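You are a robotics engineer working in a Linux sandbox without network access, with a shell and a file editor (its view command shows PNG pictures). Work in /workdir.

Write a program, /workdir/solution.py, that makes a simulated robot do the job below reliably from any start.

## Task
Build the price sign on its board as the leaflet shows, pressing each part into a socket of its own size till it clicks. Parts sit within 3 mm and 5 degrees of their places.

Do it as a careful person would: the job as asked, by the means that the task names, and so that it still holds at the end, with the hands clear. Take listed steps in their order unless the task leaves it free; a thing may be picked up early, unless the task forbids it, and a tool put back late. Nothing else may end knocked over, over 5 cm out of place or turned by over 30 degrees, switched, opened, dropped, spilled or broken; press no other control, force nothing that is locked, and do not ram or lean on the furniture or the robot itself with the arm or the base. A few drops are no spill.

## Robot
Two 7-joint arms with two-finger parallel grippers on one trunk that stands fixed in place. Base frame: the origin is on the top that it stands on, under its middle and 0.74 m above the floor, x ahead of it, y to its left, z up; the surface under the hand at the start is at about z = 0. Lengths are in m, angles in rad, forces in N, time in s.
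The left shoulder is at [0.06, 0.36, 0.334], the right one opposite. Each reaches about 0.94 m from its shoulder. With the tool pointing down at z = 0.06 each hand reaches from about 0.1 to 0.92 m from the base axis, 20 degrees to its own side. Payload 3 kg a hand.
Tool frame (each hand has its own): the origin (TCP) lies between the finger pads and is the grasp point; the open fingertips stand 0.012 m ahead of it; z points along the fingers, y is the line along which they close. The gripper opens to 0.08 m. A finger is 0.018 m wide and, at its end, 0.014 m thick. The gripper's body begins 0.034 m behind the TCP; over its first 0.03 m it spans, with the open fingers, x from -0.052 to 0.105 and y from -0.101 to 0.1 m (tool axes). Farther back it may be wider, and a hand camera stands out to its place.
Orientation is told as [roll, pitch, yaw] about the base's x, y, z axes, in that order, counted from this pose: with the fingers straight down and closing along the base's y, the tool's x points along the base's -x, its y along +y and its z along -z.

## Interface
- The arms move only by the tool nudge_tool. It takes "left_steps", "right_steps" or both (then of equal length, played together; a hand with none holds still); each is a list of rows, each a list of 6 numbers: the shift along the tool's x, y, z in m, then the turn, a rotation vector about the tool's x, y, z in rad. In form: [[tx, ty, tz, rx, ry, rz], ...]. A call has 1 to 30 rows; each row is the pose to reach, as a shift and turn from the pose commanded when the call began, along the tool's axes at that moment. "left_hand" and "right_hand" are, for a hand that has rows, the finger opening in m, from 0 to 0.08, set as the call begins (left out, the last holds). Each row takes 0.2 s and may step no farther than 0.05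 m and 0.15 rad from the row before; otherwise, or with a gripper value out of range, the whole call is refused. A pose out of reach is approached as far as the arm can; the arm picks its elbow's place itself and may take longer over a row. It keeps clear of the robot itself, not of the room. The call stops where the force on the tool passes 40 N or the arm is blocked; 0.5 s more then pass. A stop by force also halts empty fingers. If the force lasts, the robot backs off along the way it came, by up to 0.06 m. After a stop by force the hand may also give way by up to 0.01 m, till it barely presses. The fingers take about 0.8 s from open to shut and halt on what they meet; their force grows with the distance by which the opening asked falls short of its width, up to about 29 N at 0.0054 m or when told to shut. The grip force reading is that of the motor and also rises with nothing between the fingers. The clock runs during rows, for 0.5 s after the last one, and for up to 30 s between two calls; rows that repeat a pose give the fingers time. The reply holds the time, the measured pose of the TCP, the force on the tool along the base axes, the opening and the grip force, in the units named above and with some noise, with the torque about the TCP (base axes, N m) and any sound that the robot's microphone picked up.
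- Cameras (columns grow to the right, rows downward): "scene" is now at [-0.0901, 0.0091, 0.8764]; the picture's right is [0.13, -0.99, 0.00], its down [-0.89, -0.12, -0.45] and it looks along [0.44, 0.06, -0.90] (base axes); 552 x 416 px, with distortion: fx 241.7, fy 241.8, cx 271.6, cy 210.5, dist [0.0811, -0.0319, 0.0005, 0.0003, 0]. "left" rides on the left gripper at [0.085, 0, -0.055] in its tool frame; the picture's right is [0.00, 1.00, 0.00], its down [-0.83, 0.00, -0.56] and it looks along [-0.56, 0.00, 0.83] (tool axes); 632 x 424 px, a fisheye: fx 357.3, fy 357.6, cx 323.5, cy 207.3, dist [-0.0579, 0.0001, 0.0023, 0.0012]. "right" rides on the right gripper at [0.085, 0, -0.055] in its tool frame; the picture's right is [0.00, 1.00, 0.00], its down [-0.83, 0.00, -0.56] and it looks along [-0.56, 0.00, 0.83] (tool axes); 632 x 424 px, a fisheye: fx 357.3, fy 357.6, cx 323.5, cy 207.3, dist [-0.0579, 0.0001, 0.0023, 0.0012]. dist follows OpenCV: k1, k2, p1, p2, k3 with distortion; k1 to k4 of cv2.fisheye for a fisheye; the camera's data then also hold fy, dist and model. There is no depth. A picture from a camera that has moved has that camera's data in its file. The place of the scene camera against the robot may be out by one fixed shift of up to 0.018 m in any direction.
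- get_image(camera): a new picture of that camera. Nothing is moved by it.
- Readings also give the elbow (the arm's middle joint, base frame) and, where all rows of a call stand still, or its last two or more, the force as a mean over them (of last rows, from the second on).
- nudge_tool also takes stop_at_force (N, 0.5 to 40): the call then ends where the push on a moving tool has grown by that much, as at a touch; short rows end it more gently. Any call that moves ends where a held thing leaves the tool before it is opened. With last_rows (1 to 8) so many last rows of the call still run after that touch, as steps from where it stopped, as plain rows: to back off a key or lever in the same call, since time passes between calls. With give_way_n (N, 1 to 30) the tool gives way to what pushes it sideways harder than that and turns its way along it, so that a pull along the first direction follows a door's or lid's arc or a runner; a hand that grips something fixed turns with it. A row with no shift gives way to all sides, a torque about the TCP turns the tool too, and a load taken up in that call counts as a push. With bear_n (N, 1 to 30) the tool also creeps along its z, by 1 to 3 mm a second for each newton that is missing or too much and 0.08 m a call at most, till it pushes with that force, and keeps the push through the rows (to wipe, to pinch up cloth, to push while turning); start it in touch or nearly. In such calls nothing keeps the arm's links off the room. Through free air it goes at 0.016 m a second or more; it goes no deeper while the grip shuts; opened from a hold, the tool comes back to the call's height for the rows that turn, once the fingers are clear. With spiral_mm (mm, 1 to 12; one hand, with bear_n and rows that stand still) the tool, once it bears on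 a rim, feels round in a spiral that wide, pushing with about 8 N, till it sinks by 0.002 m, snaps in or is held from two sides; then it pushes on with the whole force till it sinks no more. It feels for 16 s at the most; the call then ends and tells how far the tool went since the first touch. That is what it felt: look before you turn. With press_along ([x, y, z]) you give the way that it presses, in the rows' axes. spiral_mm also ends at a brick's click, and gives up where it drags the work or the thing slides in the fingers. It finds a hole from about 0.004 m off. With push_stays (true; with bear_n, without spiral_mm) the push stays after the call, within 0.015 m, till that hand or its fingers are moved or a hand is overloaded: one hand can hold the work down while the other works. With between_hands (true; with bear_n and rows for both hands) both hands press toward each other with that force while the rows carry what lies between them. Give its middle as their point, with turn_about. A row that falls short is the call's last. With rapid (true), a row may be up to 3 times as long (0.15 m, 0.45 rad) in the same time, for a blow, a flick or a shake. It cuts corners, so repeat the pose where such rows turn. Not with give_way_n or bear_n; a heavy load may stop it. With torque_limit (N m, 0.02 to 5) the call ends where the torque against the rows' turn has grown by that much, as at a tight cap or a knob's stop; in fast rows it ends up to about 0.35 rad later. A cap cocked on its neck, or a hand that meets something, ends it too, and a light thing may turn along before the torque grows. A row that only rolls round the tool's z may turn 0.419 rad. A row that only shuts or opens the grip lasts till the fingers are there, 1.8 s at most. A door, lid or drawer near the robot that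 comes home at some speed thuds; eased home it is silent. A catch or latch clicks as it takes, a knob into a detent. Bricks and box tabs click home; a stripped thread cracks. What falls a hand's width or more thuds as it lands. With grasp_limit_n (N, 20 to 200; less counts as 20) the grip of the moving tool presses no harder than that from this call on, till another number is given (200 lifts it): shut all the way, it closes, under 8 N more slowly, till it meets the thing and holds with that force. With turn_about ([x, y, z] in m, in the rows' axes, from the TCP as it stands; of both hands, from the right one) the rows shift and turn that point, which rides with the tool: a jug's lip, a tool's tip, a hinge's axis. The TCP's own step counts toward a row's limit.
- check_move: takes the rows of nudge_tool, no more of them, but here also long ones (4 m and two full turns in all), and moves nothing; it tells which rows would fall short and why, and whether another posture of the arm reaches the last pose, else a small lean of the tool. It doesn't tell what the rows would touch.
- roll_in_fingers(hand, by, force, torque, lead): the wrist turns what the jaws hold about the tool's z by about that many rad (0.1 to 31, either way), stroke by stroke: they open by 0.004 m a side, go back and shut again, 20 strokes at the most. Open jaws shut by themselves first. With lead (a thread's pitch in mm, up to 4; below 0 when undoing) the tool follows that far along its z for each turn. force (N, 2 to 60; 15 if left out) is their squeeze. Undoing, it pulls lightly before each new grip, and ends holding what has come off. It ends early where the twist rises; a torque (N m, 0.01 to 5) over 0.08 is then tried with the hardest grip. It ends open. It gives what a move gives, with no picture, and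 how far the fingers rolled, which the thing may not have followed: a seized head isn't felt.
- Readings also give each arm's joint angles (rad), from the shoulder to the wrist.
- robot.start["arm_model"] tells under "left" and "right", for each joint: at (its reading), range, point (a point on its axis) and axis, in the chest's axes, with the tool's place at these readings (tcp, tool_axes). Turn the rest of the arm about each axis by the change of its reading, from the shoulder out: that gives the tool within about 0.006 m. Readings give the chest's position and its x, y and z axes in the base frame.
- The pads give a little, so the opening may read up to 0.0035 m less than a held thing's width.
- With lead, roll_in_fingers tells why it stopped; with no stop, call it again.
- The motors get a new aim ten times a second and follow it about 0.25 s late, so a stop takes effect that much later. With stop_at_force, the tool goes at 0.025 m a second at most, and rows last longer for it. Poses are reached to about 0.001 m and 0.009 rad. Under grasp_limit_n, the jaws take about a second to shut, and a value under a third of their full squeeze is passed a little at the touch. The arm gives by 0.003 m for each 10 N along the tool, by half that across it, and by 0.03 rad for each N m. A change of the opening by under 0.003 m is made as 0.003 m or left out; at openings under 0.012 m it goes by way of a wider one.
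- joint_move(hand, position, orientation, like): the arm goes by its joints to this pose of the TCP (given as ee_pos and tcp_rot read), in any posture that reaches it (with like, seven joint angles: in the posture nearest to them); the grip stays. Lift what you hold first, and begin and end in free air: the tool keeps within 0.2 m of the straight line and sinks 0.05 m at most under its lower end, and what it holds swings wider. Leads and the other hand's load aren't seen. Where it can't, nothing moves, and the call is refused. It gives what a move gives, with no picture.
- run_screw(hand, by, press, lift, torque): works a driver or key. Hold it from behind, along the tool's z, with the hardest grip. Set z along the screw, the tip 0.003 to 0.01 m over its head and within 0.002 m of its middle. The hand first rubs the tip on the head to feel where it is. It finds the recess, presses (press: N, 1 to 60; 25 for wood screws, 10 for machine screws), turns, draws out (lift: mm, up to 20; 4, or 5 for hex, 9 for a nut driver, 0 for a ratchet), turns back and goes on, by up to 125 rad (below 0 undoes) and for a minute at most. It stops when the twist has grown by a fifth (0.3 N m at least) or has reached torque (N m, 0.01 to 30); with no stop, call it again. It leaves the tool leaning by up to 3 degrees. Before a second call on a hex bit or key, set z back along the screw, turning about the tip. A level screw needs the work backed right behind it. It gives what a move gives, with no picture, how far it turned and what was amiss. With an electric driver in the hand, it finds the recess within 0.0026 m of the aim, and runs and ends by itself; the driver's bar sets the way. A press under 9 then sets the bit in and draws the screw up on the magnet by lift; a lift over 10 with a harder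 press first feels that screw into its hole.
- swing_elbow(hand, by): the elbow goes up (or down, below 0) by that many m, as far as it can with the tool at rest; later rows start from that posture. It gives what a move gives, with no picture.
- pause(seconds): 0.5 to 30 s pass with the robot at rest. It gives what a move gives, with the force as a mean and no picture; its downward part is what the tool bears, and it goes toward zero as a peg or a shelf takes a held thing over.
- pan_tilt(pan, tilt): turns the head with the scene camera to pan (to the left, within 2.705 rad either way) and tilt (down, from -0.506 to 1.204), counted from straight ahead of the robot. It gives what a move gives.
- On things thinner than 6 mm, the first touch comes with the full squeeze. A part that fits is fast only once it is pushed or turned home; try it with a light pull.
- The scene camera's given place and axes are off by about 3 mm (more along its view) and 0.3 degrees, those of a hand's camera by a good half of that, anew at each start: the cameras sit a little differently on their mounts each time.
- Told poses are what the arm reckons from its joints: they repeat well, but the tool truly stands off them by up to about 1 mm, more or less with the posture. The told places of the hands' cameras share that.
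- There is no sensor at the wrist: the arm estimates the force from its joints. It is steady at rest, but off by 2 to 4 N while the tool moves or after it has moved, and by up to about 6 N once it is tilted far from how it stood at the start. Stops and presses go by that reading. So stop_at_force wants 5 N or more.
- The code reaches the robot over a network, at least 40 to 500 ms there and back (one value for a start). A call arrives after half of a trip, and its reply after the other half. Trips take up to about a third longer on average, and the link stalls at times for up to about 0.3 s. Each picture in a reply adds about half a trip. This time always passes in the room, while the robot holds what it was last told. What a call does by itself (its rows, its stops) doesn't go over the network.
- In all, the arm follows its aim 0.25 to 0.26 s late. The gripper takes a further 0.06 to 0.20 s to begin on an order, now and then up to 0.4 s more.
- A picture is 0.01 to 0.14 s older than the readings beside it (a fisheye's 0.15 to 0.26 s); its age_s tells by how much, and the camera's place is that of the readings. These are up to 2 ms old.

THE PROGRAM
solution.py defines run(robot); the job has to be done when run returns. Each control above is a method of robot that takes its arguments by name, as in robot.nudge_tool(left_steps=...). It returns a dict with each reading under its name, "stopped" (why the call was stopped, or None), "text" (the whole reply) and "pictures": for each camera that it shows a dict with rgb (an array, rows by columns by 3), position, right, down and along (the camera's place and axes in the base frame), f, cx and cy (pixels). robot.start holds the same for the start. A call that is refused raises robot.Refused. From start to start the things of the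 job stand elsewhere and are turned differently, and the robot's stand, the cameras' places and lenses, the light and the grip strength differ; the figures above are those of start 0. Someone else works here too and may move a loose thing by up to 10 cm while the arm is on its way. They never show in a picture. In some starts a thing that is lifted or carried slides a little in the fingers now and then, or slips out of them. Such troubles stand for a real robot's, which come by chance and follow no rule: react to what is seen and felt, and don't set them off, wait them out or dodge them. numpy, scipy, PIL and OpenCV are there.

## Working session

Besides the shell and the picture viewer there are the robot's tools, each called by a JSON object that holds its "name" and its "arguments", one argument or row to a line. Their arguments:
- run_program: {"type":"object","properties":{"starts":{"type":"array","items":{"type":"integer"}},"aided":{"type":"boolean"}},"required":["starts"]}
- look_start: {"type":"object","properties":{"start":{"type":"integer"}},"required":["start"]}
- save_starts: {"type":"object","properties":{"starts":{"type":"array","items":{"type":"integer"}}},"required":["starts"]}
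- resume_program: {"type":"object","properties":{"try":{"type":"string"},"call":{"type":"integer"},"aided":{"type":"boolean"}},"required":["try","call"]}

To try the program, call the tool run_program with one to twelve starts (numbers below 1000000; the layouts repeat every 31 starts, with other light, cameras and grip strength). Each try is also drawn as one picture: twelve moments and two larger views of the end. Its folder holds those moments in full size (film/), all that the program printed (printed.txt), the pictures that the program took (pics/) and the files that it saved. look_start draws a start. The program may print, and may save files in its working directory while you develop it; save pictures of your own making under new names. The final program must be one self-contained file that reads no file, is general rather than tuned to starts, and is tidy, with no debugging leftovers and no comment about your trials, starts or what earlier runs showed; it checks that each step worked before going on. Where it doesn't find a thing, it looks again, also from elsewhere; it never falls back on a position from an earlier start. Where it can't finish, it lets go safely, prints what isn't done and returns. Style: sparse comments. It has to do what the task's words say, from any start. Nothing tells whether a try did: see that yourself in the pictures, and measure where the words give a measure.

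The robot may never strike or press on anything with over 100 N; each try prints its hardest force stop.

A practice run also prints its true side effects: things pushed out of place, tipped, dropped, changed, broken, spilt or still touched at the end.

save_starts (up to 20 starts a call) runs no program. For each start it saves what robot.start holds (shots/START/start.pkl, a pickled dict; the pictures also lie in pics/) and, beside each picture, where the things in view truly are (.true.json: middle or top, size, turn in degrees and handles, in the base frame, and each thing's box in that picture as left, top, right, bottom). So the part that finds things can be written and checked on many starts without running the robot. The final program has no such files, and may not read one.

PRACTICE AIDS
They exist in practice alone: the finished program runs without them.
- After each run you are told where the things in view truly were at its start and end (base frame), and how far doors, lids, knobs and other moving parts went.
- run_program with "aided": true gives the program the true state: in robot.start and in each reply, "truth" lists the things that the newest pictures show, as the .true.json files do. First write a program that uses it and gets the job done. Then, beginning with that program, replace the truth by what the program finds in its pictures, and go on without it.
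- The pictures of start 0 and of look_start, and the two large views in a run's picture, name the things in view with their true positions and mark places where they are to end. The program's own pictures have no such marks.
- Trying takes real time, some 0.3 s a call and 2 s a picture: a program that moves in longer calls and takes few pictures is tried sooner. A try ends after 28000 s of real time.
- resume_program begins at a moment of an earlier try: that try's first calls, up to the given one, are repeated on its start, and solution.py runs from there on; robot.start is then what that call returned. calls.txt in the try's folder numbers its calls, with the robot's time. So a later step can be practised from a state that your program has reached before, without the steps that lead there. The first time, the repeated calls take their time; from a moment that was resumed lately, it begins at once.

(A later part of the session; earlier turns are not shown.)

```bash
cd /workdir; cat src/e_arm.py src/f_plan.py src/f_plan2.py src/g_hand.py
```

```text
# ---------------------------------------------------------------- kinematics

DH = ((0, 0.333, 0), (0, 0, -1), (0, 0.316, 1), (0.0825, 0, 1), (-0.0825, 0.384, -1), (0, 0, 1), (0.088, 0, 1))
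TOOL = 0.207
# Balls that cover the right arm (the left is its mirror image), as (frame, x, y, z, radius); frame 0 is the base, 8 the tool.
BALLS = np.array([
    (0, 0, 0, 0.03, 0.08), (0, 0, 0, 0.1, 0.072), (0, -0.08, 0, 0.03, 0.1),
    (1, 0, 0, -0.17, 0.064), (1, 0, -0.015, -0.11, 0.064), (1, 0, -0.05, -0.05, 0.06), (1, 0, -0.075, 0, 0.062),
    (2, 0, 0, 0, 0.064), (2, 0, 0, 0.075, 0.062), (2, 0, -0.06, 0.045, 0.06), (2, 0, -0.12, 0.01, 0.063),
    (2, 0, -0.18, 0, 0.062), (3, 0, 0, -0.08, 0.06), (3, 0.04, 0.03, -0.04, 0.056), (3, 0.0825, 0.06, 0, 0.058),
    (4, 0, 0, 0, 0.058), (4, 0, 0, 0.06, 0.058), (4, -0.04, 0.04, 0.03, 0.056), (4, -0.0825, 0.09, 0, 0.062),
    (5, 0, 0, -0.23, 0.062), (5, 0, 0.04, -0.18, 0.054), (5, 0, 0.075, -0.125, 0.04), (5, 0, 0.085, -0.07, 0.04),
    (5, 0, 0.075, 0, 0.06), (6, 0, 0, 0, 0.056), (6, 0.088, 0.035, 0, 0.054), (6, 0.088, -0.015, 0, 0.054),
    (7, 0, 0, 0.075, 0.052), (7, 0, 0.055, 0.082, 0.04),
    *[(8, 0, y, -0.066, 0.042) for y in (-0.072, -0.036, 0, 0.036, 0.072)],
    (8, -0.036, 0, -0.05, 0.026), (8, 0.055, 0, -0.075, 0.02), (8, 0.087, 0, -0.056, 0.027),
    (8, 0, -0.045, -0.02, 0.026), (8, 0, 0.045, -0.02, 0.026), (8, 0, -0.04, 0, 0.02), (8, 0, 0.04, 0, 0.02),
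    (8, 0, 0, 0, 0.022)])
FRAME, RADIUS = BALLS[:, 0].astype(int), BALLS[:, 4]
IN_HAND = FRAME == 8
OWN_PAIRS = np.array([(i, j) for i, j in itertools.combinations(range(len(BALLS)), 2)
                      if IN_HAND[j] <= FRAME[i] <= 2 and FRAME[j] >= 5 and BALLS[j, 3] > -0.15 and BALLS[i, 2] > -0.15
                      or FRAME[i] in (3, 4, 5) and FRAME[j] == 8 and BALLS[i, 2:4].tolist() != [0.075, 0]]).T


def joint_turn(i, q):
    c, s, k = np.cos(q), np.sin(q), DH[i][2]
    R = np.zeros(np.shape(q) + (3, 3))
    R[..., 0, 0], R[..., 0, 1] = c, -s
    if k == 0:
        R[..., 1, 0], R[..., 1, 1], R[..., 2, 2] = s, c, 1
    else:
        R[..., 2, 0], R[..., 2, 1], R[..., 1, 2] = k * s, k * c, -k
    return R


class Chain:
    """One arm's geometry."""

    def __init__(self, side):
        self.side, self.sign = side, 1 if side == 'left' else -1
        self.base = np.array([0.06, 0.36 * self.sign, 0.001])
        self.low = np.array([-2.862, -1.727, -2.862, -3.036, -2.862, 0.018, -2.862 + self.sign * np.pi / 4])
        self.high = np.array([2.862, 1.727, 2.862, -0.105, 2.862, 3.717, 2.862 + self.sign * np.pi / 4])
        mirror = np.where(np.isin(FRAME, (2, 4, 6))[:, None], [1, 1, -self.sign], [1, -self.sign, 1])
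        self.centres = BALLS[:, 1:4] * mirror

    def convert(self, q):
        """From told joint angles to the model's, and back."""
        s = -self.sign
        return np.asarray(q) * [s, 1, s, -1, s, -1, s] + [0, 0, 0, 0, 0, np.pi, 0]

    def frames(self, Q):
        Q = np.atleast_2d(Q)
        P, R = [np.tile(self.base, (len(Q), 1))], [np.tile(np.eye(3), (len(Q), 1, 1))]
        for i, (a, d, _) in enumerate(DH):
            R.append(R[-1] @ joint_turn(i, Q[:, i]))
            P.append(P[-1] + a * R[-2][:, :, 0] + d * R[-1][:, :, 2])
        return np.stack(P + [P[-1] + TOOL * R[-1][:, :, 2]], 1), np.stack(R + [R[-1] * [-1, -1, 1]], 1)

    def tool(self, q):
        P, R = self.frames(q)
        return pose(P[0, 8], R[0, 8])

    def balls(self, Q):
        P, R = self.frames(Q)
        return P[:, FRAME] + np.einsum('nbij,bj->nbi', R[:, FRAME], self.centres)

    def margin(self, Q):
        return np.minimum(Q - self.low, self.high - Q).min(-1)

    def solve(self, T, count=90):
        """The postures that reach a tool pose, sampled along the last joint."""
        q7 = np.linspace(self.low[6], self.high[6], count)
        R6 = (T[:3, :3] * [-1, -1, 1]) @ joint_turn(6, q7).transpose(0, 2, 1)
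        v = self.base + [0, 0, 0.333] - (T[:3, 3] - TOOL * T[:3, 2] - 0.088 * R6[:, :, 0])
        a, b, bend = np.hypot(0.316, 0.0825), np.hypot(0.384, 0.0825), np.arctan2(0.0825, [0.316, 0.384]).sum()
        v6, out = np.einsum('nji,nj->ni', R6, v), []
        with np.errstate(invalid='ignore', divide='ignore'):
            q4 = np.arccos((a * a + b * b - (v * v).sum(1)) / (2 * a * b)) - np.pi - bend
            wx = 0.0825 - 0.0825 * np.cos(q4) - 0.316 * np.sin(q4)
            wz = -0.384 + 0.0825 * np.sin(q4) - 0.316 * np.cos(q4)
            s5 = np.arcsin(v6[:, 2] / wx)
            for q5 in (s5, np.where(s5 > 0, np.pi, -np.pi) - s5):
                q6 = (np.arctan2(wz, wx * np.cos(q5)) - np.arctan2(v6[:, 1], v6[:, 0]) + 1) % (2 * np.pi) - 1
                R = R6 @ (joint_turn(3, q4) @ joint_turn(4, q5) @ joint_turn(5, q6)).transpose(0, 2, 1)
                out += [np.c_[np.arctan2(s * R[:, 1, 2], s * R[:, 0, 2]), s * np.arccos(np.clip(R[:, 2, 2], -1, 1)),
                              np.arctan2(s * R[:, 2, 1], -s * R[:, 2, 0]), q4, q5, q6, q7] for s in (1, -1)]
        Q = np.vstack(out)
        return Q[self.margin(Q) > 0]

    def follow(self, Q, T):
        """The postures near these that reach a pose close by; not a number where there is none."""
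        for _ in range(5):
            P, R = self.frames(Q)
            axes = R[:, 1:8, :, 2]
            J = np.concatenate([np.cross(axes, P[:, 8:] - P[:, 1:8]), axes], 2)
            miss = np.c_[T[:3, 3] - P[:, 8], np.cross(R[:, 8], T[:3, :3], axis=-2).sum(2) / 2]
            Q = Q + (J @ np.linalg.solve(J.transpose(0, 2, 1) @ J + 1e-4 * np.eye(6), miss[..., None]))[..., 0]
        return np.where(abs(miss).max(1, keepdims=True) < MM, Q, np.nan)


def own_gap(B):
    i, j = OWN_PAIRS
    return (np.linalg.norm(B[:, i] - B[:, j], axis=2) - RADIUS[i] - RADIUS[j]).min(1)


def gaps_between(P, radius, balls):
    """For each set of balls in P, the least gap to these others, given as rows of x, y, z, radius."""
    d = (cdist(P.reshape(-1, 3), balls[:, :3]) - balls[:, 3]).min(1)
    return (d.reshape(P.shape[:2]) - radius).min(1)


# ---------------------------------------------------------------- keeping clear

def skin(opening, load=None):
    """Small balls on the hand's surface, as rows of x, y, z, radius in the tool frame. Each radius holds a margin."""
    rows = [(s * x, y, z, 16) for x, z in ((13, -46), (20, -62), (20, -88)) for s in (-1, 1) for y in np.linspace(-90, 90, 8)]
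    rows += [(-46, y, z, 10) for y in (-7, 7) for z in (-52, -60)] + [(50, 0, -76, 14)]
    rows += [(x, y, z, 11) for y in (-9, 9) for x, z in ((90, -47), (97, -60), (82, -65), (79, -55))]
    tip = [(x, y, 10.5, 3) for x in (-7.5, 0, 7.5) for y in (1.5, 7, 12.5)] + [(x, y, z, 3.5) for x in (-7.5, 7.5) for y, z in (
        (1.5, 3), (13, 3), (14, -5), (19, -13), (24.5, -22))]
    rows += [(x, s * (opening / MM / 2 + y), z, r) for s in (-1, 1) for x, y, z, r in tip]
    rows = np.array(rows) * MM
    return rows if load is None else np.vstack([rows, np.c_[load, np.full(len(load), 2 * MM)]])


class Clutter:
    """The table and the convex things on it, each shrunk by the give."""

    def __init__(self, solids, floor=0.0, give=0.0):
        self.groups, self.floor = [], floor
        for group in ([s for s in solids if s.V[:, 2].max() < 0.07], [s for s in solids if s.V[:, 2].max() >= 0.07]):
            if group:
                n = max(len(s.d) for s in group)
                planes = np.float32([np.resize(np.c_[s.N, s.d + give], (n, 4)) for s in group]).transpose(2, 1, 0)
                self.groups.append((planes.reshape(4, -1), n, max(s.V[:, 2].max() for s in group)))

    def gap(self, P, radius):
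        """The least gap for each set of balls."""
        gap = P[..., 2] - radius - self.floor
        for planes, n, top in self.groups:
            near = P[..., 2] - radius < top + 0.03
            d = (np.float32(P[near]) @ planes[:3] + planes[3]).reshape(-1, n, planes.shape[1] // n).max(1).min(1)
            gap[near] = np.minimum(gap[near], d - np.broadcast_to(radius, near.shape)[near])
        return gap.min(-1)

    def hand_gap(self, poses, balls):
        poses = np.asarray(poses)
        return self.gap(balls[:, :3] @ poses[:, :3, :3].transpose(0, 2, 1) + poses[:, None, :3, 3], balls[:, 3])


def line(A, B, step=6 * MM):
    move = untwist(inv(A) @ B)
    n = int(max(np.linalg.norm(move[:3]) / step, np.linalg.norm(move[3:]) / 0.1)) + 1
    return [A @ twist(move * i / n) for i in range(n + 1)]


Body = namedtuple('Body', 'links hand')


def body(chain, q, hand):
    return Body(np.c_[chain.balls(q)[0], RADIUS][~IN_HAND], np.c_[apply(chain.tool(q), hand[:, :3]), hand[:, 3]])


def link_slack(chain, Q, clutter, other):
    """Clearance beyond the wanted margins: of the links from things, and of the arm from itself and the other."""
    B, links = chain.balls(Q), (FRAME > 1) & ~IN_HAND
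    slack = np.minimum(own_gap(B) - 0.018, clutter.gap(B[:, links], RADIUS[links]) - 0.02)
    if other is not None:
        slack = np.minimum(slack, gaps_between(B[:, FRAME > 1], RADIUS[FRAME > 1], other.links) - 0.02)
        slack = np.minimum(slack, gaps_between(B[:, links], RADIUS[links], other.hand) - 0.02)
    return slack


def slack(chain, Q, clutter, hand, other):
    P, R = chain.frames(Q)
    H = hand[:, :3] @ R[:, 8].transpose(0, 2, 1) + P[:, 8:]
    gap = clutter.gap(H, hand[:, 3])
    near = np.linalg.norm(P[:, 8] - other.hand[:, :3].mean(0), axis=1) < 0.3
    if near.any():
        gap[near] = np.minimum(gap[near], gaps_between(H[near], hand[:, 3], other.hand))
    return np.minimum(link_slack(chain, Q, clutter, other), gap - 0.015)


def effort(A, B):
    d = abs(np.asarray(A) - B)
    return d.max(-1) + 0.25 * np.linalg.norm(d, axis=-1)


def route(chain, a, b, room, tries):
    """Postures leading from a to b on straight lines in joint space, or None. room(Q) is the slack."""
    ends = np.array([a, b])
    at_ends = np.minimum(room(ends), 0.005) - 0.002

    def free(Q):
        need = (at_ends + 0.025 * np.linalg.norm(Q[:, None] - ends, axis=2)).min(1)
        return room(Q) > np.minimum(need, 0)

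    def clear(p, q):
        Q = np.linspace(p, q, int(abs(q - p).max() / 0.025) + 3)
        return free(Q[::6]).all() and free(Q).all()

    if clear(a, b):
        return [b]
    rng = np.random.default_rng(tries)
    V = a + rng.uniform(0, 1, (tries, 1)) * (b - a) + rng.normal(0, 1, (tries, 7)) * rng.uniform(0.1, 0.9, (tries, 1))
    V = V[chain.margin(V) > 0.06]
    V = V[room(V) > 0.005] if len(V) else V
    after_a, before_b = [], []
    for v in V[np.argsort(effort(V, a) + effort(V, b))]:
        first, second = clear(a, v), clear(v, b)
        if first and second:
            return [v, b]
        after_a += [v] * int(first)
        before_b += [v] * int(second)
    pairs = sorted(itertools.product(after_a, before_b), key=lambda p: effort(a, p[0]) + effort(*p) + effort(p[1], b))
    return next(([u, v, b] for u, v in pairs[:tries // 3] if clear(u, v)), None)


def legs(chain, a, b):
    """Split a move so that the tool neither strays nor sinks more than the robot allows."""
    P = chain.frames(np.linspace(a, b, 21))[0][:, 8]
    strays = np.linalg.norm(P - np.linspace(P[0], P[-1], 21), axis=1).max()
    if strays < 0.16 and min(P[0, 2], P[-1, 2]) - P[:, 2].min() < 0.035:
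        return [b]
    return legs(chain, a, (a + b) / 2) + legs(chain, (a + b) / 2, b)


def strain(chain, Q):
    """How awkward these postures are."""
    return 0.1 / np.maximum(chain.margin(Q), 0.01) + 0.12 * (Q[:, 2] ** 2 + Q[:, 4] ** 2) + 3 * np.maximum(Q[:, 3] + 1, 0)


def postures(chain, poses, clutter, other):
    """Postures at the first pose from which the arm can slide through the others, with their costs."""
    Q = chain.solve(poses[0])
    cost, now = np.zeros(len(Q)), Q
    for i, T in enumerate(poses):
        now = chain.follow(now, T) if i else now
        keep = (chain.margin(now) > 0.06) & (now[:, 3] < -0.55) & (abs(now - Q).max(1) < 0.7)
        Q, now, cost = Q[keep], now[keep], cost[keep]
        if not len(Q):
            break
        room = link_slack(chain, now, clutter, other)
        cost = np.maximum(cost, strain(chain, now) + 25 * np.maximum(0.02 - room, 0))
        Q, now, cost = (x[room > -0.008] for x in (Q, now, cost))
    return Q, cost


# ---------------------------------------------------------------- grips
# G is the tool's pose in the part's frame.

Grip = namedtuple('Grip', 'G width gape cost')
Ways = namedtuple('Ways', 'Q cost tags')
HOVER, TIP_GAP, GIVE = 0.055, 2.5 * MM, 2.5 * MM
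# Tilts of the hand, camera up, with the lift that each needs to keep the hand's body off the table.
LEANS = ((0, 0), (0.4, 0), (-0.4, 0), (0.75, 0), (0.93, 0), (1.0, 0.0045))


def dip(tilt):
    """How far the lowest corner of a tilted fingertip lies below the grasp point."""
    return 0.012 * np.cos(tilt) + 0.009 * abs(np.sin(tilt))


def head_grips(kind):
    """Grips from above that leave the foot free for its socket."""
    lowest = 0.0205 if kind.finned else 0.009
    sides = [(0, kind.waist, 0.0)] + [(np.pi / 2, kind.length, 0.3)] * int(kind.blunt and kind.length > kind.width)
    return [Grip(aimed([0, 0, lowest + dip(tilt)], -UP, [1, 0, 0]) @ spin('z', yaw + half) @ spin('y', tilt),
                 width, max(width + 0.01, 0.02), cost + 4 * abs(tilt))
            for tilt in (0, 0.35, -0.35) for yaw, width, cost in sides for half in (0, np.pi)]


def foot_grips(kind, attitude):
    """Grips on the ends of the foot that leave the head free for the other hand."""
    if attitude == UPTURNED:
        poses = [(aimed([0, 0, -0.0075], UP, [0, 1, 0]) @ spin('z', half), 0) for half in (0, np.pi)]
    else:
        poses = [(aimed([0, dip(t) + TIP_GAP - kind.width / 2, 0.0045 - dip(np.pi / 2 - t)],
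                        [0, -np.cos(t), np.sin(t)], [0, 0, -1]), 5 * t) for t in (0, 0.3)]
    return [Grip(G, kind.foot[0], min(kind.length + 0.008, 0.08), cost) for G, cost in poses]


def rim_grips():
    return [Grip(aimed([0, 0, TIP_GAP + dip(tilt)], -UP, [1, 0, 0]) @ spin('z', half) @ spin('y', tilt), 0.0136, 0.021, 4 * abs(tilt))
            for tilt in (0, 0.25, -0.25) for half in (0, np.pi)]


def plate_grips():
    """Grips on the strip of a lying visor's plate that stands above its fin."""
    return [Grip(aimed([x, TIP_GAP + dip(tilt), 0.00425], [0, -1, 0], [1, 0, 0]) @ spin('z', half) @ spin('y', tilt),
                 0.0085, 0.021, abs(tilt) + 25 * abs(x)) for x in (0, 0.025, -0.025) for tilt, _ in LEANS for half in (0, np.pi)]


def pinches(part, clutter, raises=(0,), spares=(0.014, 0.008)):
    """Grips that do to shift a part however it lies, and on whose way the fingers meet nothing else."""
    kind, out = part.kind, []
    level = aimed(middle(part), UP, part.T[:3, 0] if abs(part.T[2, 0]) < 0.9 else part.T[:3, 1])
    V = apply(inv(level) @ part.T, kind.shape.V)
    centre, size = (V.min(0) + V.max(0)) / 2, np.ptp(V, axis=0)
    for axis, off, skew, (tilt, lift), up, half in itertools.product(
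            (0, 1), (0, 0.2, -0.2, 0.36, -0.36), (0, 0.35, -0.35), LEANS, raises, (0, np.pi)):
        if size[axis] > 0.077 or skew and not (axis and off):
            continue
        under = V[:, 2].min() + kind.length * (abs(part.T[2, 0]) / 2 + axis * off * part.T[2, 0])
        T = aimed([0, 0, 0], -UP, np.eye(3)[1 - axis]) @ spin('z', half + skew) @ spin('y', tilt)
        T[:3, 3] = [*(centre - 0.006 * T[:3, 2] + off * size * np.eye(3)[1 - axis])[:2], under + max(up, lift) + dip(tilt) + TIP_GAP]
        if clutter.hand_gap([level @ T], skin(size[axis]))[0] > -MM:
            cost = abs(tilt) + 3 * abs(off) + 3 * abs(skew) + 0.6 * (axis == 0) + 150 * max(up, lift)
            out += [Grip(inv(part.T) @ level @ T, size[axis], min(size[axis] + spare + 0.012 * abs(skew), 0.08),
                         cost + 80 * (spares[0] - spare)) for spare in spares]
    return out


def parting(grip):
    """The opening with which the fingers let go among seated parts."""
    return max(grip.width + 0.006, 0.013)


def above(T):
    """The pose back along the tool from which it comes in."""
    return T @ pose([0, 0, -HOVER / max(-T[2, 2], 0.6)])


def gather(options):
    """Join (postures, costs, tag) triples."""
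    options = [o for o in options if len(o[0])]
    if not options:
        return None
    return Ways(np.vstack([o[0] for o in options]), np.concatenate([o[1] for o in options]), [o[2] for o in options for _ in o[0]])


def approach(arm, poses, opening, clutter):
    """Postures at the first pose from which the hand slides clear of all things through the others, with their costs."""
    def path(step):
        return poses[:1] + [T for A, B in zip(poses, poses[1:]) for T in line(A, B, step)[1:]]

    end, hand = poses[-1], skin(opening)
    if apart(end, pose(arm.chain.base)) > 0.95 or clutter.hand_gap(poses, hand).min() < 0 or clutter.hand_gap(path(0.012), hand).min() < 0:
        return np.zeros((0, 7)), np.zeros(0)
    Q, cost = postures(arm.chain, path(0.03), clutter, arm.other.stump())
    snags = sum(apart(poses[0], T) < 0.015 and turned(poses[0], T) < 0.2 for T in arm.snags)
    return Q, cost + 2.5 * max(-arm.chain.sign * end[1, 3], 0) + 2 * snags


# ---------------------------------------------------------------- moving an arm

class Trouble(Exception):
    """A step didn't work. The second argument, if any, is the place to look at next."""


class Dropped(Trouble):
    pass


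Held = namedtuple('Held', 'kind T grip')


class Arm:
    def __init__(self, robot, side):
        self.robot, self.side, self.chain = robot, side, Chain(side)
        self.load, self.other, self.mount, self.calibrated = None, None, LENS, False
        self.clicked, self.snags = False, []
        self.read(robot.start)

    def read(self, reply):
        s = self.side
        self.T = pose(reply[s + '_ee_pos'], Rotation.from_euler('xyz', reply[s + '_tcp_rot']).as_matrix() @ DOWN)
        self.q = self.chain.convert(reply[s + '_joint angles'])
        self.opening, self.force = reply[s + '_gripper_width'], np.array(reply[s + '_force'])

    def call(self, name, **arguments):
        reply = getattr(self.robot, name)(**arguments)
        self.clicked |= any(word in str(reply.get('heard')) for word in ('snap', 'click'))
        for arm in (self, self.other):
            arm.read(reply)
        for arm in (self, self.other):
            if arm.load is not None and arm.opening < min(arm.load.grip.width / 2, arm.load.grip.width - 1.5 * MM):
                kind, arm.load = arm.load.kind, None
                raise Dropped(f'the {kind.name} slipped out', arm.T[:3, 3] * [1, 1, 0])
        return reply

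    @property
    def held_at(self):
        return self.T @ self.load.T

    def body(self):
        return body(self.chain, self.q, self.skin())

    def stump(self):
        """The pieces of this arm that cannot get out of the way."""
        column = [(0, 0, z, radius) for z, radius in ((0.165, 0.064), (0.225, 0.07), (0.29, 0.085), (0.333, 0.09))]
        return Body(np.vstack([BALLS[FRAME == 0, 1:], column]) + [*self.chain.base, 0], np.array([[0, 0, 9.0, 0]]))

    def skin(self):
        return skin(self.opening, None if self.load is None else apply(self.load.T, self.load.kind.shape.V))

    def slide(self, *poses, speed=0.12, **how):
        """Move the tool on straight lines through these poses; tells whether it got there."""
        path = [self.T]
        for T in poses:
            path += line(path[-1], T, 0.2 * speed)[1:]
        for i in range(1, len(path), 30):
            if self.rows([untwist(inv(self.T) @ T).tolist() for T in path[i:i + 30]], **how)['stopped']:
                return False
        return apart(self.T, path[-1]) < 2.5 * MM and turned(self.T, path[-1]) < 0.04

    def rows(self, rows, **how):
        return self.call('nudge_tool', **{self.side + '_steps': rows}, **how)

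    def still(self, count, **how):
        return self.rows([[0.0] * 6] * count, **how)

    def jaws(self, opening):
        if abs(opening - self.opening) > 1.5 * MM:
            self.still(3, **{self.side + '_hand': float(min(opening, 0.08))})

    def grasp(self, width):
        """Shut the fingers; tells whether they met a thing of this width."""
        self.still(5, **{self.side + '_hand': 0.0})
        for _ in range(2):
            if self.opening > width + 2 * MM:
                self.still(3)
        return max(width - 4 * MM, width / 2) < self.opening < width + 2 * MM

    def bear(self, force, *poses, **how):
        """Press down with this force, on the spot or on the way through these poses."""
        how.update(bear_n=force, press_along=(-self.T[2, :3]).tolist())
        return self.slide(*poses, speed=0.05, **how) if poses else self.still(3, **how)

    def release(self, opening):
        self.load = None
        self.jaws(opening)

    def rise(self, by):
        return self.slide(shifted(self.T, UP * by))

    def joint_move(self, q):
        T = self.chain.tool(q)
        return self.call('joint_move', hand=self.side, position=T[:3, 3].tolist(), like=self.chain.convert(q).tolist(),
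                         orientation=Rotation.from_matrix(T[:3, :3] @ DOWN).as_euler('xyz').tolist())

    def swing(self, q, halvings=3):
        """Go straight to a posture, in shorter steps if the robot refuses, and back again if it meets something."""
        start = self.q
        try:
            if not self.joint_move(q)['stopped']:
                return True
            halvings = 0
            self.joint_move(start)
        except self.robot.Refused:
            pass
        return halvings > 0 and abs(q - start).max() > 0.2 and all(self.swing(v, halvings - 1) for v in ((start + q) / 2, q))

    def travel(self, Q, cost, clutter):
        """Go to the cheapest of these postures to which there is a way; returns its index, or None."""
        other, hand = self.other.body(), self.skin()
        cost = cost + effort(Q, self.q) + 99 * (link_slack(self.chain, Q, clutter, other) < -0.012)
        for attempt in range(5):
            if cost.min() > 90:
                break
            best = cost.argmin()
            path = route(self.chain, self.q, Q[best], lambda V: slack(self.chain, V, clutter, hand, other), 200 + 100 * attempt)
            if path and all(self.swing(q) for via in path for q in legs(self.chain, self.q, via)):
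                return best
            cost = cost + 1.5 * (effort(Q, Q[best]) < 0.6)
            self.snags += [self.chain.tool(Q[best])] * (attempt == 0)
        return None

    def view(self):
        other = self.other
        solids = [s.moved(self.T) for s in fingers(self.opening) + PALM]
        solids += [s.moved(other.T) for s in fingers(other.opening) + PALM + STALK]
        balls = np.vstack([self.body().links[FRAME[~IN_HAND] < 6], other.body().links])
        view = View(self.robot.get_image(camera=self.side)['pictures'][self.side], self.T @ self.mount, solids, balls)
        if not self.calibrated and self.opening > 0.079:
            self.calibrate(view)
        return view

    def calibrate(self, view):
        """Find where the camera sits from the open finger pads in its picture."""
        guesses = [self.T @ pose(np.array([0.83, 0, 0.56]) * k * MM) for k in (-2, 0, 2)]
        best = max((fit(view, OPEN_PADS, T, [2 * MM] * 3 + [1e-3] * 3, reaches=(12, 8, 5, 3, 2, 2)) for T in guesses),
                   key=lambda f: f.score)
        if best.score > 0.75:
            self.mount, self.calibrated = inv(best.T) @ view.T, True
            view.T = self.T @ self.mount
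```

```bash
cd /workdir; sed -n 1,330p src/h_job.py
```

```text
# ---------------------------------------------------------------- the job

Plan = namedtuple('Plan', 'cost arm part ways spot')


class Job:
    def __init__(self, robot):
        self.robot, self.bench = robot, Bench()
        self.arms = left, right = Arm(robot, 'left'), Arm(robot, 'right')
        left.other, right.other = right, left
        self.rng, self.whim, self.board_shift = np.random.default_rng(0), 0.0, np.zeros(3)

    def noise(self, size=None):
        """Grows with each failure, so that another way is tried."""
        return self.whim * self.rng.random(size)

    # ---- getting about

    def go(self, arm, ways):
        """Bring the arm into one of these postures; returns its tag."""
        air = self.bench.airspace()
        self.withdraw(arm, air)
        cost = ways.cost + self.noise(len(ways.Q))
        goal = body(arm.chain, ways.Q[(cost + effort(ways.Q, arm.q)).argmin()], arm.skin())
        for margin in (0.07, 9):
            if arm.other.load is None and self.room(arm.other, arm.other.q, goal)[0] < margin:
                self.park(arm.other, goal)
            index = arm.travel(ways.Q, cost, air)
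            if index is not None:
                return ways.tags[index]
        raise Trouble(f'the {arm.side} arm found no way')

    @staticmethod
    def room(arm, Q, goal):
        return gaps_between(arm.chain.balls(Q)[:, FRAME > 1], RADIUS[FRAME > 1], np.vstack(goal))

    def withdraw(self, arm, air):
        hand, other = arm.skin(), arm.other.body()
        here = np.c_[apply(arm.T, hand[:, :3]), hand[:, 3]]
        if gaps_between(here[None, :, :3], hand[:, 3], other.hand)[0] < 0.005:
            arm.slide(arm.T @ pose([0, 0, -0.04]))
        elif air.hand_gap([arm.T], hand)[0] < 0 and arm.T[2, 3] < 0.09:
            arm.slide(above(arm.T))

    def park(self, arm, goal):
        air = self.bench.airspace()
        self.withdraw(arm, air)
        Q = np.array([[arm.chain.sign * a, lean, 0, lean - 1.9, 0, 1.9, np.clip(arm.q[6], -1.5, 1.5)]
                      for a in np.arange(-0.2, 2.7, 0.4) for lean in (-0.6, -0.2)])
        room = self.room(arm, Q, goal)
        cost = 15 * np.maximum(0.18 - room, 0) + 100 * np.maximum(0.05 - room, 0) + 0.3 * abs(abs(Q[:, 0]) - 0.9)
        return arm.travel(Q, cost - cost.min() + self.noise(len(Q)), air) is not None

    def look(self, at, height=0.42, arms=None):
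        """A view of this point from a free hand, or None."""
        air = self.bench.airspace()
        for arm in arms or sorted((a for a in self.arms if a.load is None), key=lambda a: abs(a.chain.base[1] - at[1])):
            options = []
            for lean, side in [(0, 0)] + list(itertools.product((0.25, 0.5), np.arange(6) * np.pi / 3)):
                eye = at + height * np.array([np.tan(lean) * np.cos(side), np.tan(lean) * np.sin(side), 1])
                extra = 3 * lean + 3 * self.noise()
                for roll in np.arange(8) * np.pi / 4:
                    T = aimed(eye, at - eye, [np.sin(roll), np.cos(roll), 0]) @ inv(LENS)
                    if air.hand_gap([T], skin(0.08))[0] > 0.02:
                        Q, cost = postures(arm.chain, [T], air, arm.other.stump())
                        options.append((Q, cost + extra + 0.7 * abs(np.sin(roll)), None))
            ways = gather(options)
            if ways is not None:
                try:
                    self.go(arm, ways)
                except Dropped:
                    raise
                except Trouble:
                    continue
                arm.jaws(0.08)
                return arm.view()
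        return None

    # ---- finding things

    def survey(self):
        bench, head = self.bench, View(self.robot.start['pictures']['scene'])
        gaze = head.ground([head.size / 2])[0, 1]
        for arm in self.arms:
            arm.rise(max(0.38 - arm.T[2, 3], 0))
        views = []
        for lines in ((0.42, 0.14, -0.14, -0.42), (-0.7, -0.28, 0, 0.28, 0.7)):
            for i, y in enumerate(lines):
                views += [self.look(np.array([x, gaze + y, 0])) for x in (0.15, 0.45)[::(-1) ** i]]
            views = [v for v in views if v is not None]
            area = [-0.06, gaze - max(lines) - 0.2], [0.76, gaze + max(lines) + 0.2]
            if bench.find_board(views, chart(*area, 3 * MM, RIM)):
                score, leaflet = find_leaflet(views, chart(*area, 2 * MM, 0.0), bench.board)
                if score > 0.45:
                    break
        else:
            raise Trouble('the board and its leaflet were not found')
        bench.leaflet, bench.stands = leaflet, find_stands(views, leaflet)
        for view in views:
            bench.note(view, view.ground([view.size / 2])[0], 0.27)
        for arm, x, y in itertools.product(self.arms, (0.3, 0.4, 0.2), (0.2, 0.35)):
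            if not arm.calibrated:
                self.look(np.array([x, arm.chain.sign * y, 0]), arms=[arm])

    def examine(self, at, height=0.28):
        at = np.array([at[0], at[1], 0])
        view = self.look(at, height)
        if view is not None:
            if self.bench.on_board(at, 0.15):
                self.check_board(view)
            self.bench.note(view, at, 0.7 * height)
        return view

    def check_board(self, view, others=()):
        """The board's pose as this view has it, or None. If it has been moved, the bench learns of it."""
        bench = self.bench
        f = bench.fit_board(view, bench.board, others)
        if f.score > 0.6 and f.count > 100:
            bench.board = aimed([*f.T[:2, 3], RIM], UP, f.T[:3, 0])
            return f.T
        if f.count > 250:
            bench.find_board([view], chart(bench.board[:2, 3] - 0.3, bench.board[:2, 3] + 0.3, 3 * MM, RIM))
        return None

    def search(self, kind, near):
        """Look over the table and the board till every wanted part of this kind is known."""
        bench = self.bench
        places = [np.array([x, bench.leaflet[1, 3] + y, 0]) for x in (0.1, 0.3, 0.5) for y in (-0.48, -0.24, 0, 0.24, 0.48)]
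        for at in [near] + sorted(places + [bench.board[:3, 3]], key=lambda p: distance(p, near)):
            if not bench.lacks(kind):
                break
            view = self.examine(at + [*self.noise(2) * 0.04, 0], 0.3)
            part = view and bench.lacks(kind) and bench.find_askew(view, kind)
            if part:
                view = self.look(middle(part), 0.19)
                self.rescue(view and bench.find_askew(view, kind) or part)

    # ---- choosing a way

    def ways_to_take(self, arm, part, grips, clutter, then=None):
        """Ways to come down with one of these grips and, if a move is given, to go on by it."""
        options, best = [], np.inf
        for grip in sorted(grips, key=lambda g: g.cost):
            if best < grip.cost + 0.2 or len(options) > 11:
                break
            T = part.T @ grip.G
            Q, cost = approach(arm, [above(T), T] + ([] if then is None else [then @ T]), grip.gape, clutter)
            if len(Q):
                options.append((Q, cost + grip.cost, grip))
                best = min(best, cost.min() + grip.cost)
        return gather(options)

    def takes(self, part, grips, clutter, then=None):
        """Each arm that gets at the part with its ways, the better first."""
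        takes = [(arm, self.ways_to_take(arm, part, grips, clutter, then)) for arm in self.arms]
        return sorted(((a, w) for a, w in takes if w is not None), key=lambda t: t[1].cost.min() + self.noise())

    @staticmethod
    def ways_to_seat(arm, kind, grip, board, sockets, clutter):
        options = []
        for socket, turn in itertools.product(sockets, kind.turns):
            T = board @ socket @ turn @ grip.G
            options.append((*approach(arm, [shifted(T, UP * 0.045), T], parting(grip), clutter), (socket, turn)))
        return gather(options)

    def seating_grips(self, arm, kind, board, sockets, clutter):
        """The grips with which this arm reaches one of these sockets, each with that cost added."""
        grips, out = head_grips(kind), []
        for pair in zip(grips[::2], grips[1::2]):
            if any(g.cost < pair[0].cost + 0.5 and g.width == kind.waist for g in out):
                break
            ways = self.ways_to_seat(arm, kind, pair[0], board, sockets, clutter)
            if ways is not None:
                out += [g._replace(cost=g.cost + ways.cost.min()) for g in pair]
        return out

    def direct(self, part, seating, clutter):
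        """Plans that bring a part into a socket without putting it down."""
        attitude, plans = part.kind.attitude(part.T), []
        for arm in self.arms:
            grips = seating[arm]
            if attitude != UPRIGHT:
                then = [g.cost for g in seating[arm.other] if g.width == part.kind.waist]
                grips = [g._replace(cost=g.cost + min(then)) for g in foot_grips(part.kind, attitude) if then]
            ways = self.ways_to_take(arm, part, grips, clutter)
            if ways is not None:
                plans.append(Plan(ways.cost.min() + self.noise(), arm, part, ways, None))
        return plans

    def spots(self, kind, rest, near, without=None):
        """Poses on free table, the nearest first."""
        bench = self.bench
        x, y, _ = bench.leaflet[:3, 3]
        grid = chart([0.18, y - 0.5], [x - 0.06, y + 0.5], 0.03, 0.0).reshape(-1, 3)
        room = bench.low_things(without).gap(grid[:, None] + [0, 0, 0.012], np.zeros(1))
        cost = np.linalg.norm(grid - near * [1, 1, 0], axis=1) + 8 * np.maximum(kind.length / 2 + 0.035 - room, 0)
        cost += 3 * sum(np.maximum(abs(np.linalg.norm(grid - a.chain.base, axis=1) - 0.5) - 0.18, 0) for a in self.arms)
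        chosen = []
        for i in np.argsort(cost + 0.1 * self.noise(len(grid))):
            if room[i] > kind.length / 2 + 0.008 and len(chosen) < 8 and all(distance(grid[i], p) > 0.05 for p in chosen):
                chosen.append(grid[i])
        return [pose(p) @ spin('z', yaw) @ rest for p in chosen for yaw in np.arange(8) * np.pi / 4]

    @staticmethod
    def ways_to_set_down(arm, T, grip, clutter):
        return gather([(*approach(arm, [above(T @ grip.G), T @ grip.G], grip.gape, clutter), T)])

    @staticmethod
    def shifting_grips(part, clutter):
        kind, attitude = part.kind, part.kind.attitude(part.T)
        grips = head_grips(kind) if attitude == UPRIGHT else foot_grips(kind, attitude)
        others = pinches(part, clutter)
        if kind.finned:
            others = [g for g in others if g.width > kind.foot[0]] + plate_grips() if attitude == LYING else []
        return grips + [g._replace(cost=g.cost + 0.5) for g in others]

    def detour(self, part, seating, clutter):
        """A plan that carries a part to where a direct plan exists."""
        kind = part.kind
        for arm, ways in self.takes(part, self.shifting_grips(part, clutter), clutter):
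            grip = ways.tags[(ways.cost + self.noise(len(ways.cost))).argmin()]
            own = np.array([tag is grip for tag in ways.tags])
            plans = []
            for spot in self.spots(kind, kind.rests[kind.attitude(part.T)], middle(part), part):
                down = self.ways_to_set_down(arm, spot, grip, clutter)
                then = [] if down is None else self.direct(Part(kind, spot, 1), seating, clutter)
                if then:
                    cost = 1 + ways.cost.min() + down.cost.min() + min(p.cost for p in then)
                    plans.append(Plan(cost, arm, part, gather([(ways.Q[own], ways.cost[own], grip)]), spot))
                if len(plans) == 4:
                    break
            if plans:
                return [min(plans, key=lambda p: p.cost)]
        return []

    def choose(self, kind, seating):
        parts, plans = self.bench.stock(kind), []
        for planner, give, easy in ((self.direct, 0, 4.5), (self.detour, 0, 9), (self.detour, GIVE, 0)):
            plans += [p for part in parts for p in planner(part, seating, self.bench.clutter(part, give))]
            if any(p.cost < easy for p in plans):
                break
        if not plans:
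            raise Trouble(f'no hand gets at the {kind.name}', middle(parts[self.rng.integers(len(parts))]))
        return min(plans, key=lambda p: p.cost)

    # ---- making room

    def hardship(self, board, limit=np.inf):
        """How hard the free sockets are to reach with the board at this pose, counted up to a limit."""
        bench = copy.copy(self.bench)
        bench.board, bench.loose, total = board, [], 0.0
        clutter = bench.clutter()
        for kind, socket in sorted(((k, S) for k in KINDS for S in bench.free_sockets(k)), key=lambda s: (board @ s[1])[0, 3]):
            grips = [g for arm in self.arms for g in self.seating_grips(arm, kind, board, [socket], clutter) if g.width == kind.waist]
            total += max(min((g.cost for g in grips), default=12) - 1.8, 0)
            if total > limit:
                break
        return total

    def roomier_board(self):
        """The small shift of the board, as x, y and turn from where it was found, that best frees its sockets."""
        bench, walls = self.bench, Clutter(self.bench.furniture(), floor=-1.0)
        edge = np.vstack([np.linspace(a, b, 12) for a, b, _, _ in PLATE.edges()])
        loose = [apply(p.T, p.kind.shape.V) for p in bench.loose]
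        tight = min(walls.gap(apply(bench.board, edge)[None], np.zeros(len(edge)))[0], 0.01)
        best = self.hardship(bench.board) - 1, None
        for turn, far, angle in itertools.product((0, 0.2, -0.2, 0.38, -0.38), (0.037, 0.022), np.arange(12) * np.pi / 6):
            shift = np.array([far * np.cos(angle), far * np.sin(angle), turn])
            board = nudged(bench.board, shift - self.board_shift)
            cost = 20 * far + 3 * abs(turn) + 1.5 * sum(beyond(apply(inv(board), V), BOARD).min() < 0.004 for V in loose)
            if cost < best[0] and walls.gap(apply(board, edge)[None], np.zeros(len(edge)))[0] >= tight:
                best = min(best, (cost + self.hardship(board, best[0] - cost), shift), key=lambda b: b[0])
        return best[1]

    def shift_board(self, shift):
        """Take the board by the rim of a socket near its middle and slide it; tells whether a hand got at it."""
        bench, step = self.bench, shift - self.board_shift
        handle, clutter = Part(None, bench.board @ HANDLE, 1), bench.clutter()
        grips = [g for g in rim_grips() if clutter.hand_gap([handle.T @ g.G], skin(g.gape))[0] > 0]
        for arm, ways in self.takes(handle, grips, Clutter(bench.furniture()), nudged(bench.board, step) @ inv(bench.board)):
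            grip = self.go(arm, ways)
            arm.jaws(grip.gape)
            board = self.check_board(arm.view())
            if board is None or apart(board @ HANDLE, handle.T) > 0.015:
                raise Trouble('the board is not where it was', handle.T[:3, 3])
            self.take(arm, pose(apply(board, HANDLE[:3, 3]), (bench.board @ HANDLE)[:3, :3]) @ grip.G, grip, 'board')
            board, hold = bench.board, inv(bench.board) @ shifted(arm.T, UP * 2.5 * MM)
            arm.slide(board @ hold)
            arm.slide(*[nudged(board, k * step) @ hold for k in np.linspace(0, 1, 13)[1:]], stop_at_force=25)
            arm.rise(-1.5 * MM)
            bench.board = aimed([*(arm.T @ inv(hold))[:2, 3], RIM], UP, (arm.T @ inv(hold))[:3, 0])
            arm.release(grip.gape)
            arm.slide(above(arm.T))
            self.examine(bench.board[:3, 3], 0.34)
            self.board_shift += [*(bench.board - board)[:2, 3], untwist(inv(board) @ bench.board)[5]]
            return True
        return False

    # ---- handling a part

    def come_over(self, arm, part, ways):
        """Hover over a part and look at it again; returns the part as it is now and the grip."""
        bench, kind, place = self.bench, part.kind, middle(part)
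        grip = self.go(arm, ways)
        arm.jaws(grip.gape)
        view = arm.view()
        if bench.on_board(place, 0.1):
            self.check_board(view)
        seen = [p for p in bench.note(view, place, 0.11) if p.kind is kind and distance(middle(p), place) < 0.015]
        if not seen:
            arm.snags.append(arm.T)
            raise Trouble(f'the {kind.name} is not where it was', place)
        bench.add(seen[0])
        T = kind.like(seen[0].T, part.T)
        if turned(T, part.T) > 0.25 or bench.clutter(seen[0], GIVE).hand_gap([T @ grip.G], skin(grip.gape))[0] < -0.5 * MM:
            raise Trouble(f'the {kind.name} lies otherwise than it seemed')
        return seen[0], T @ grip.G, grip

    @staticmethod
    def take(arm, goal, grip, name):
        """Come down from above and shut the fingers on a thing."""
        start = arm.T
        arrived = arm.slide(goal @ pose([0, 0, -0.035])) and arm.slide(goal, stop_at_force=12)
        if arrived and apart(arm.T, goal) > 0.8 * MM:
            arm.slide(goal)
        if not (arrived and arm.grasp(grip.width)):
            arm.snags.append(start)
            arm.jaws(grip.gape)
```

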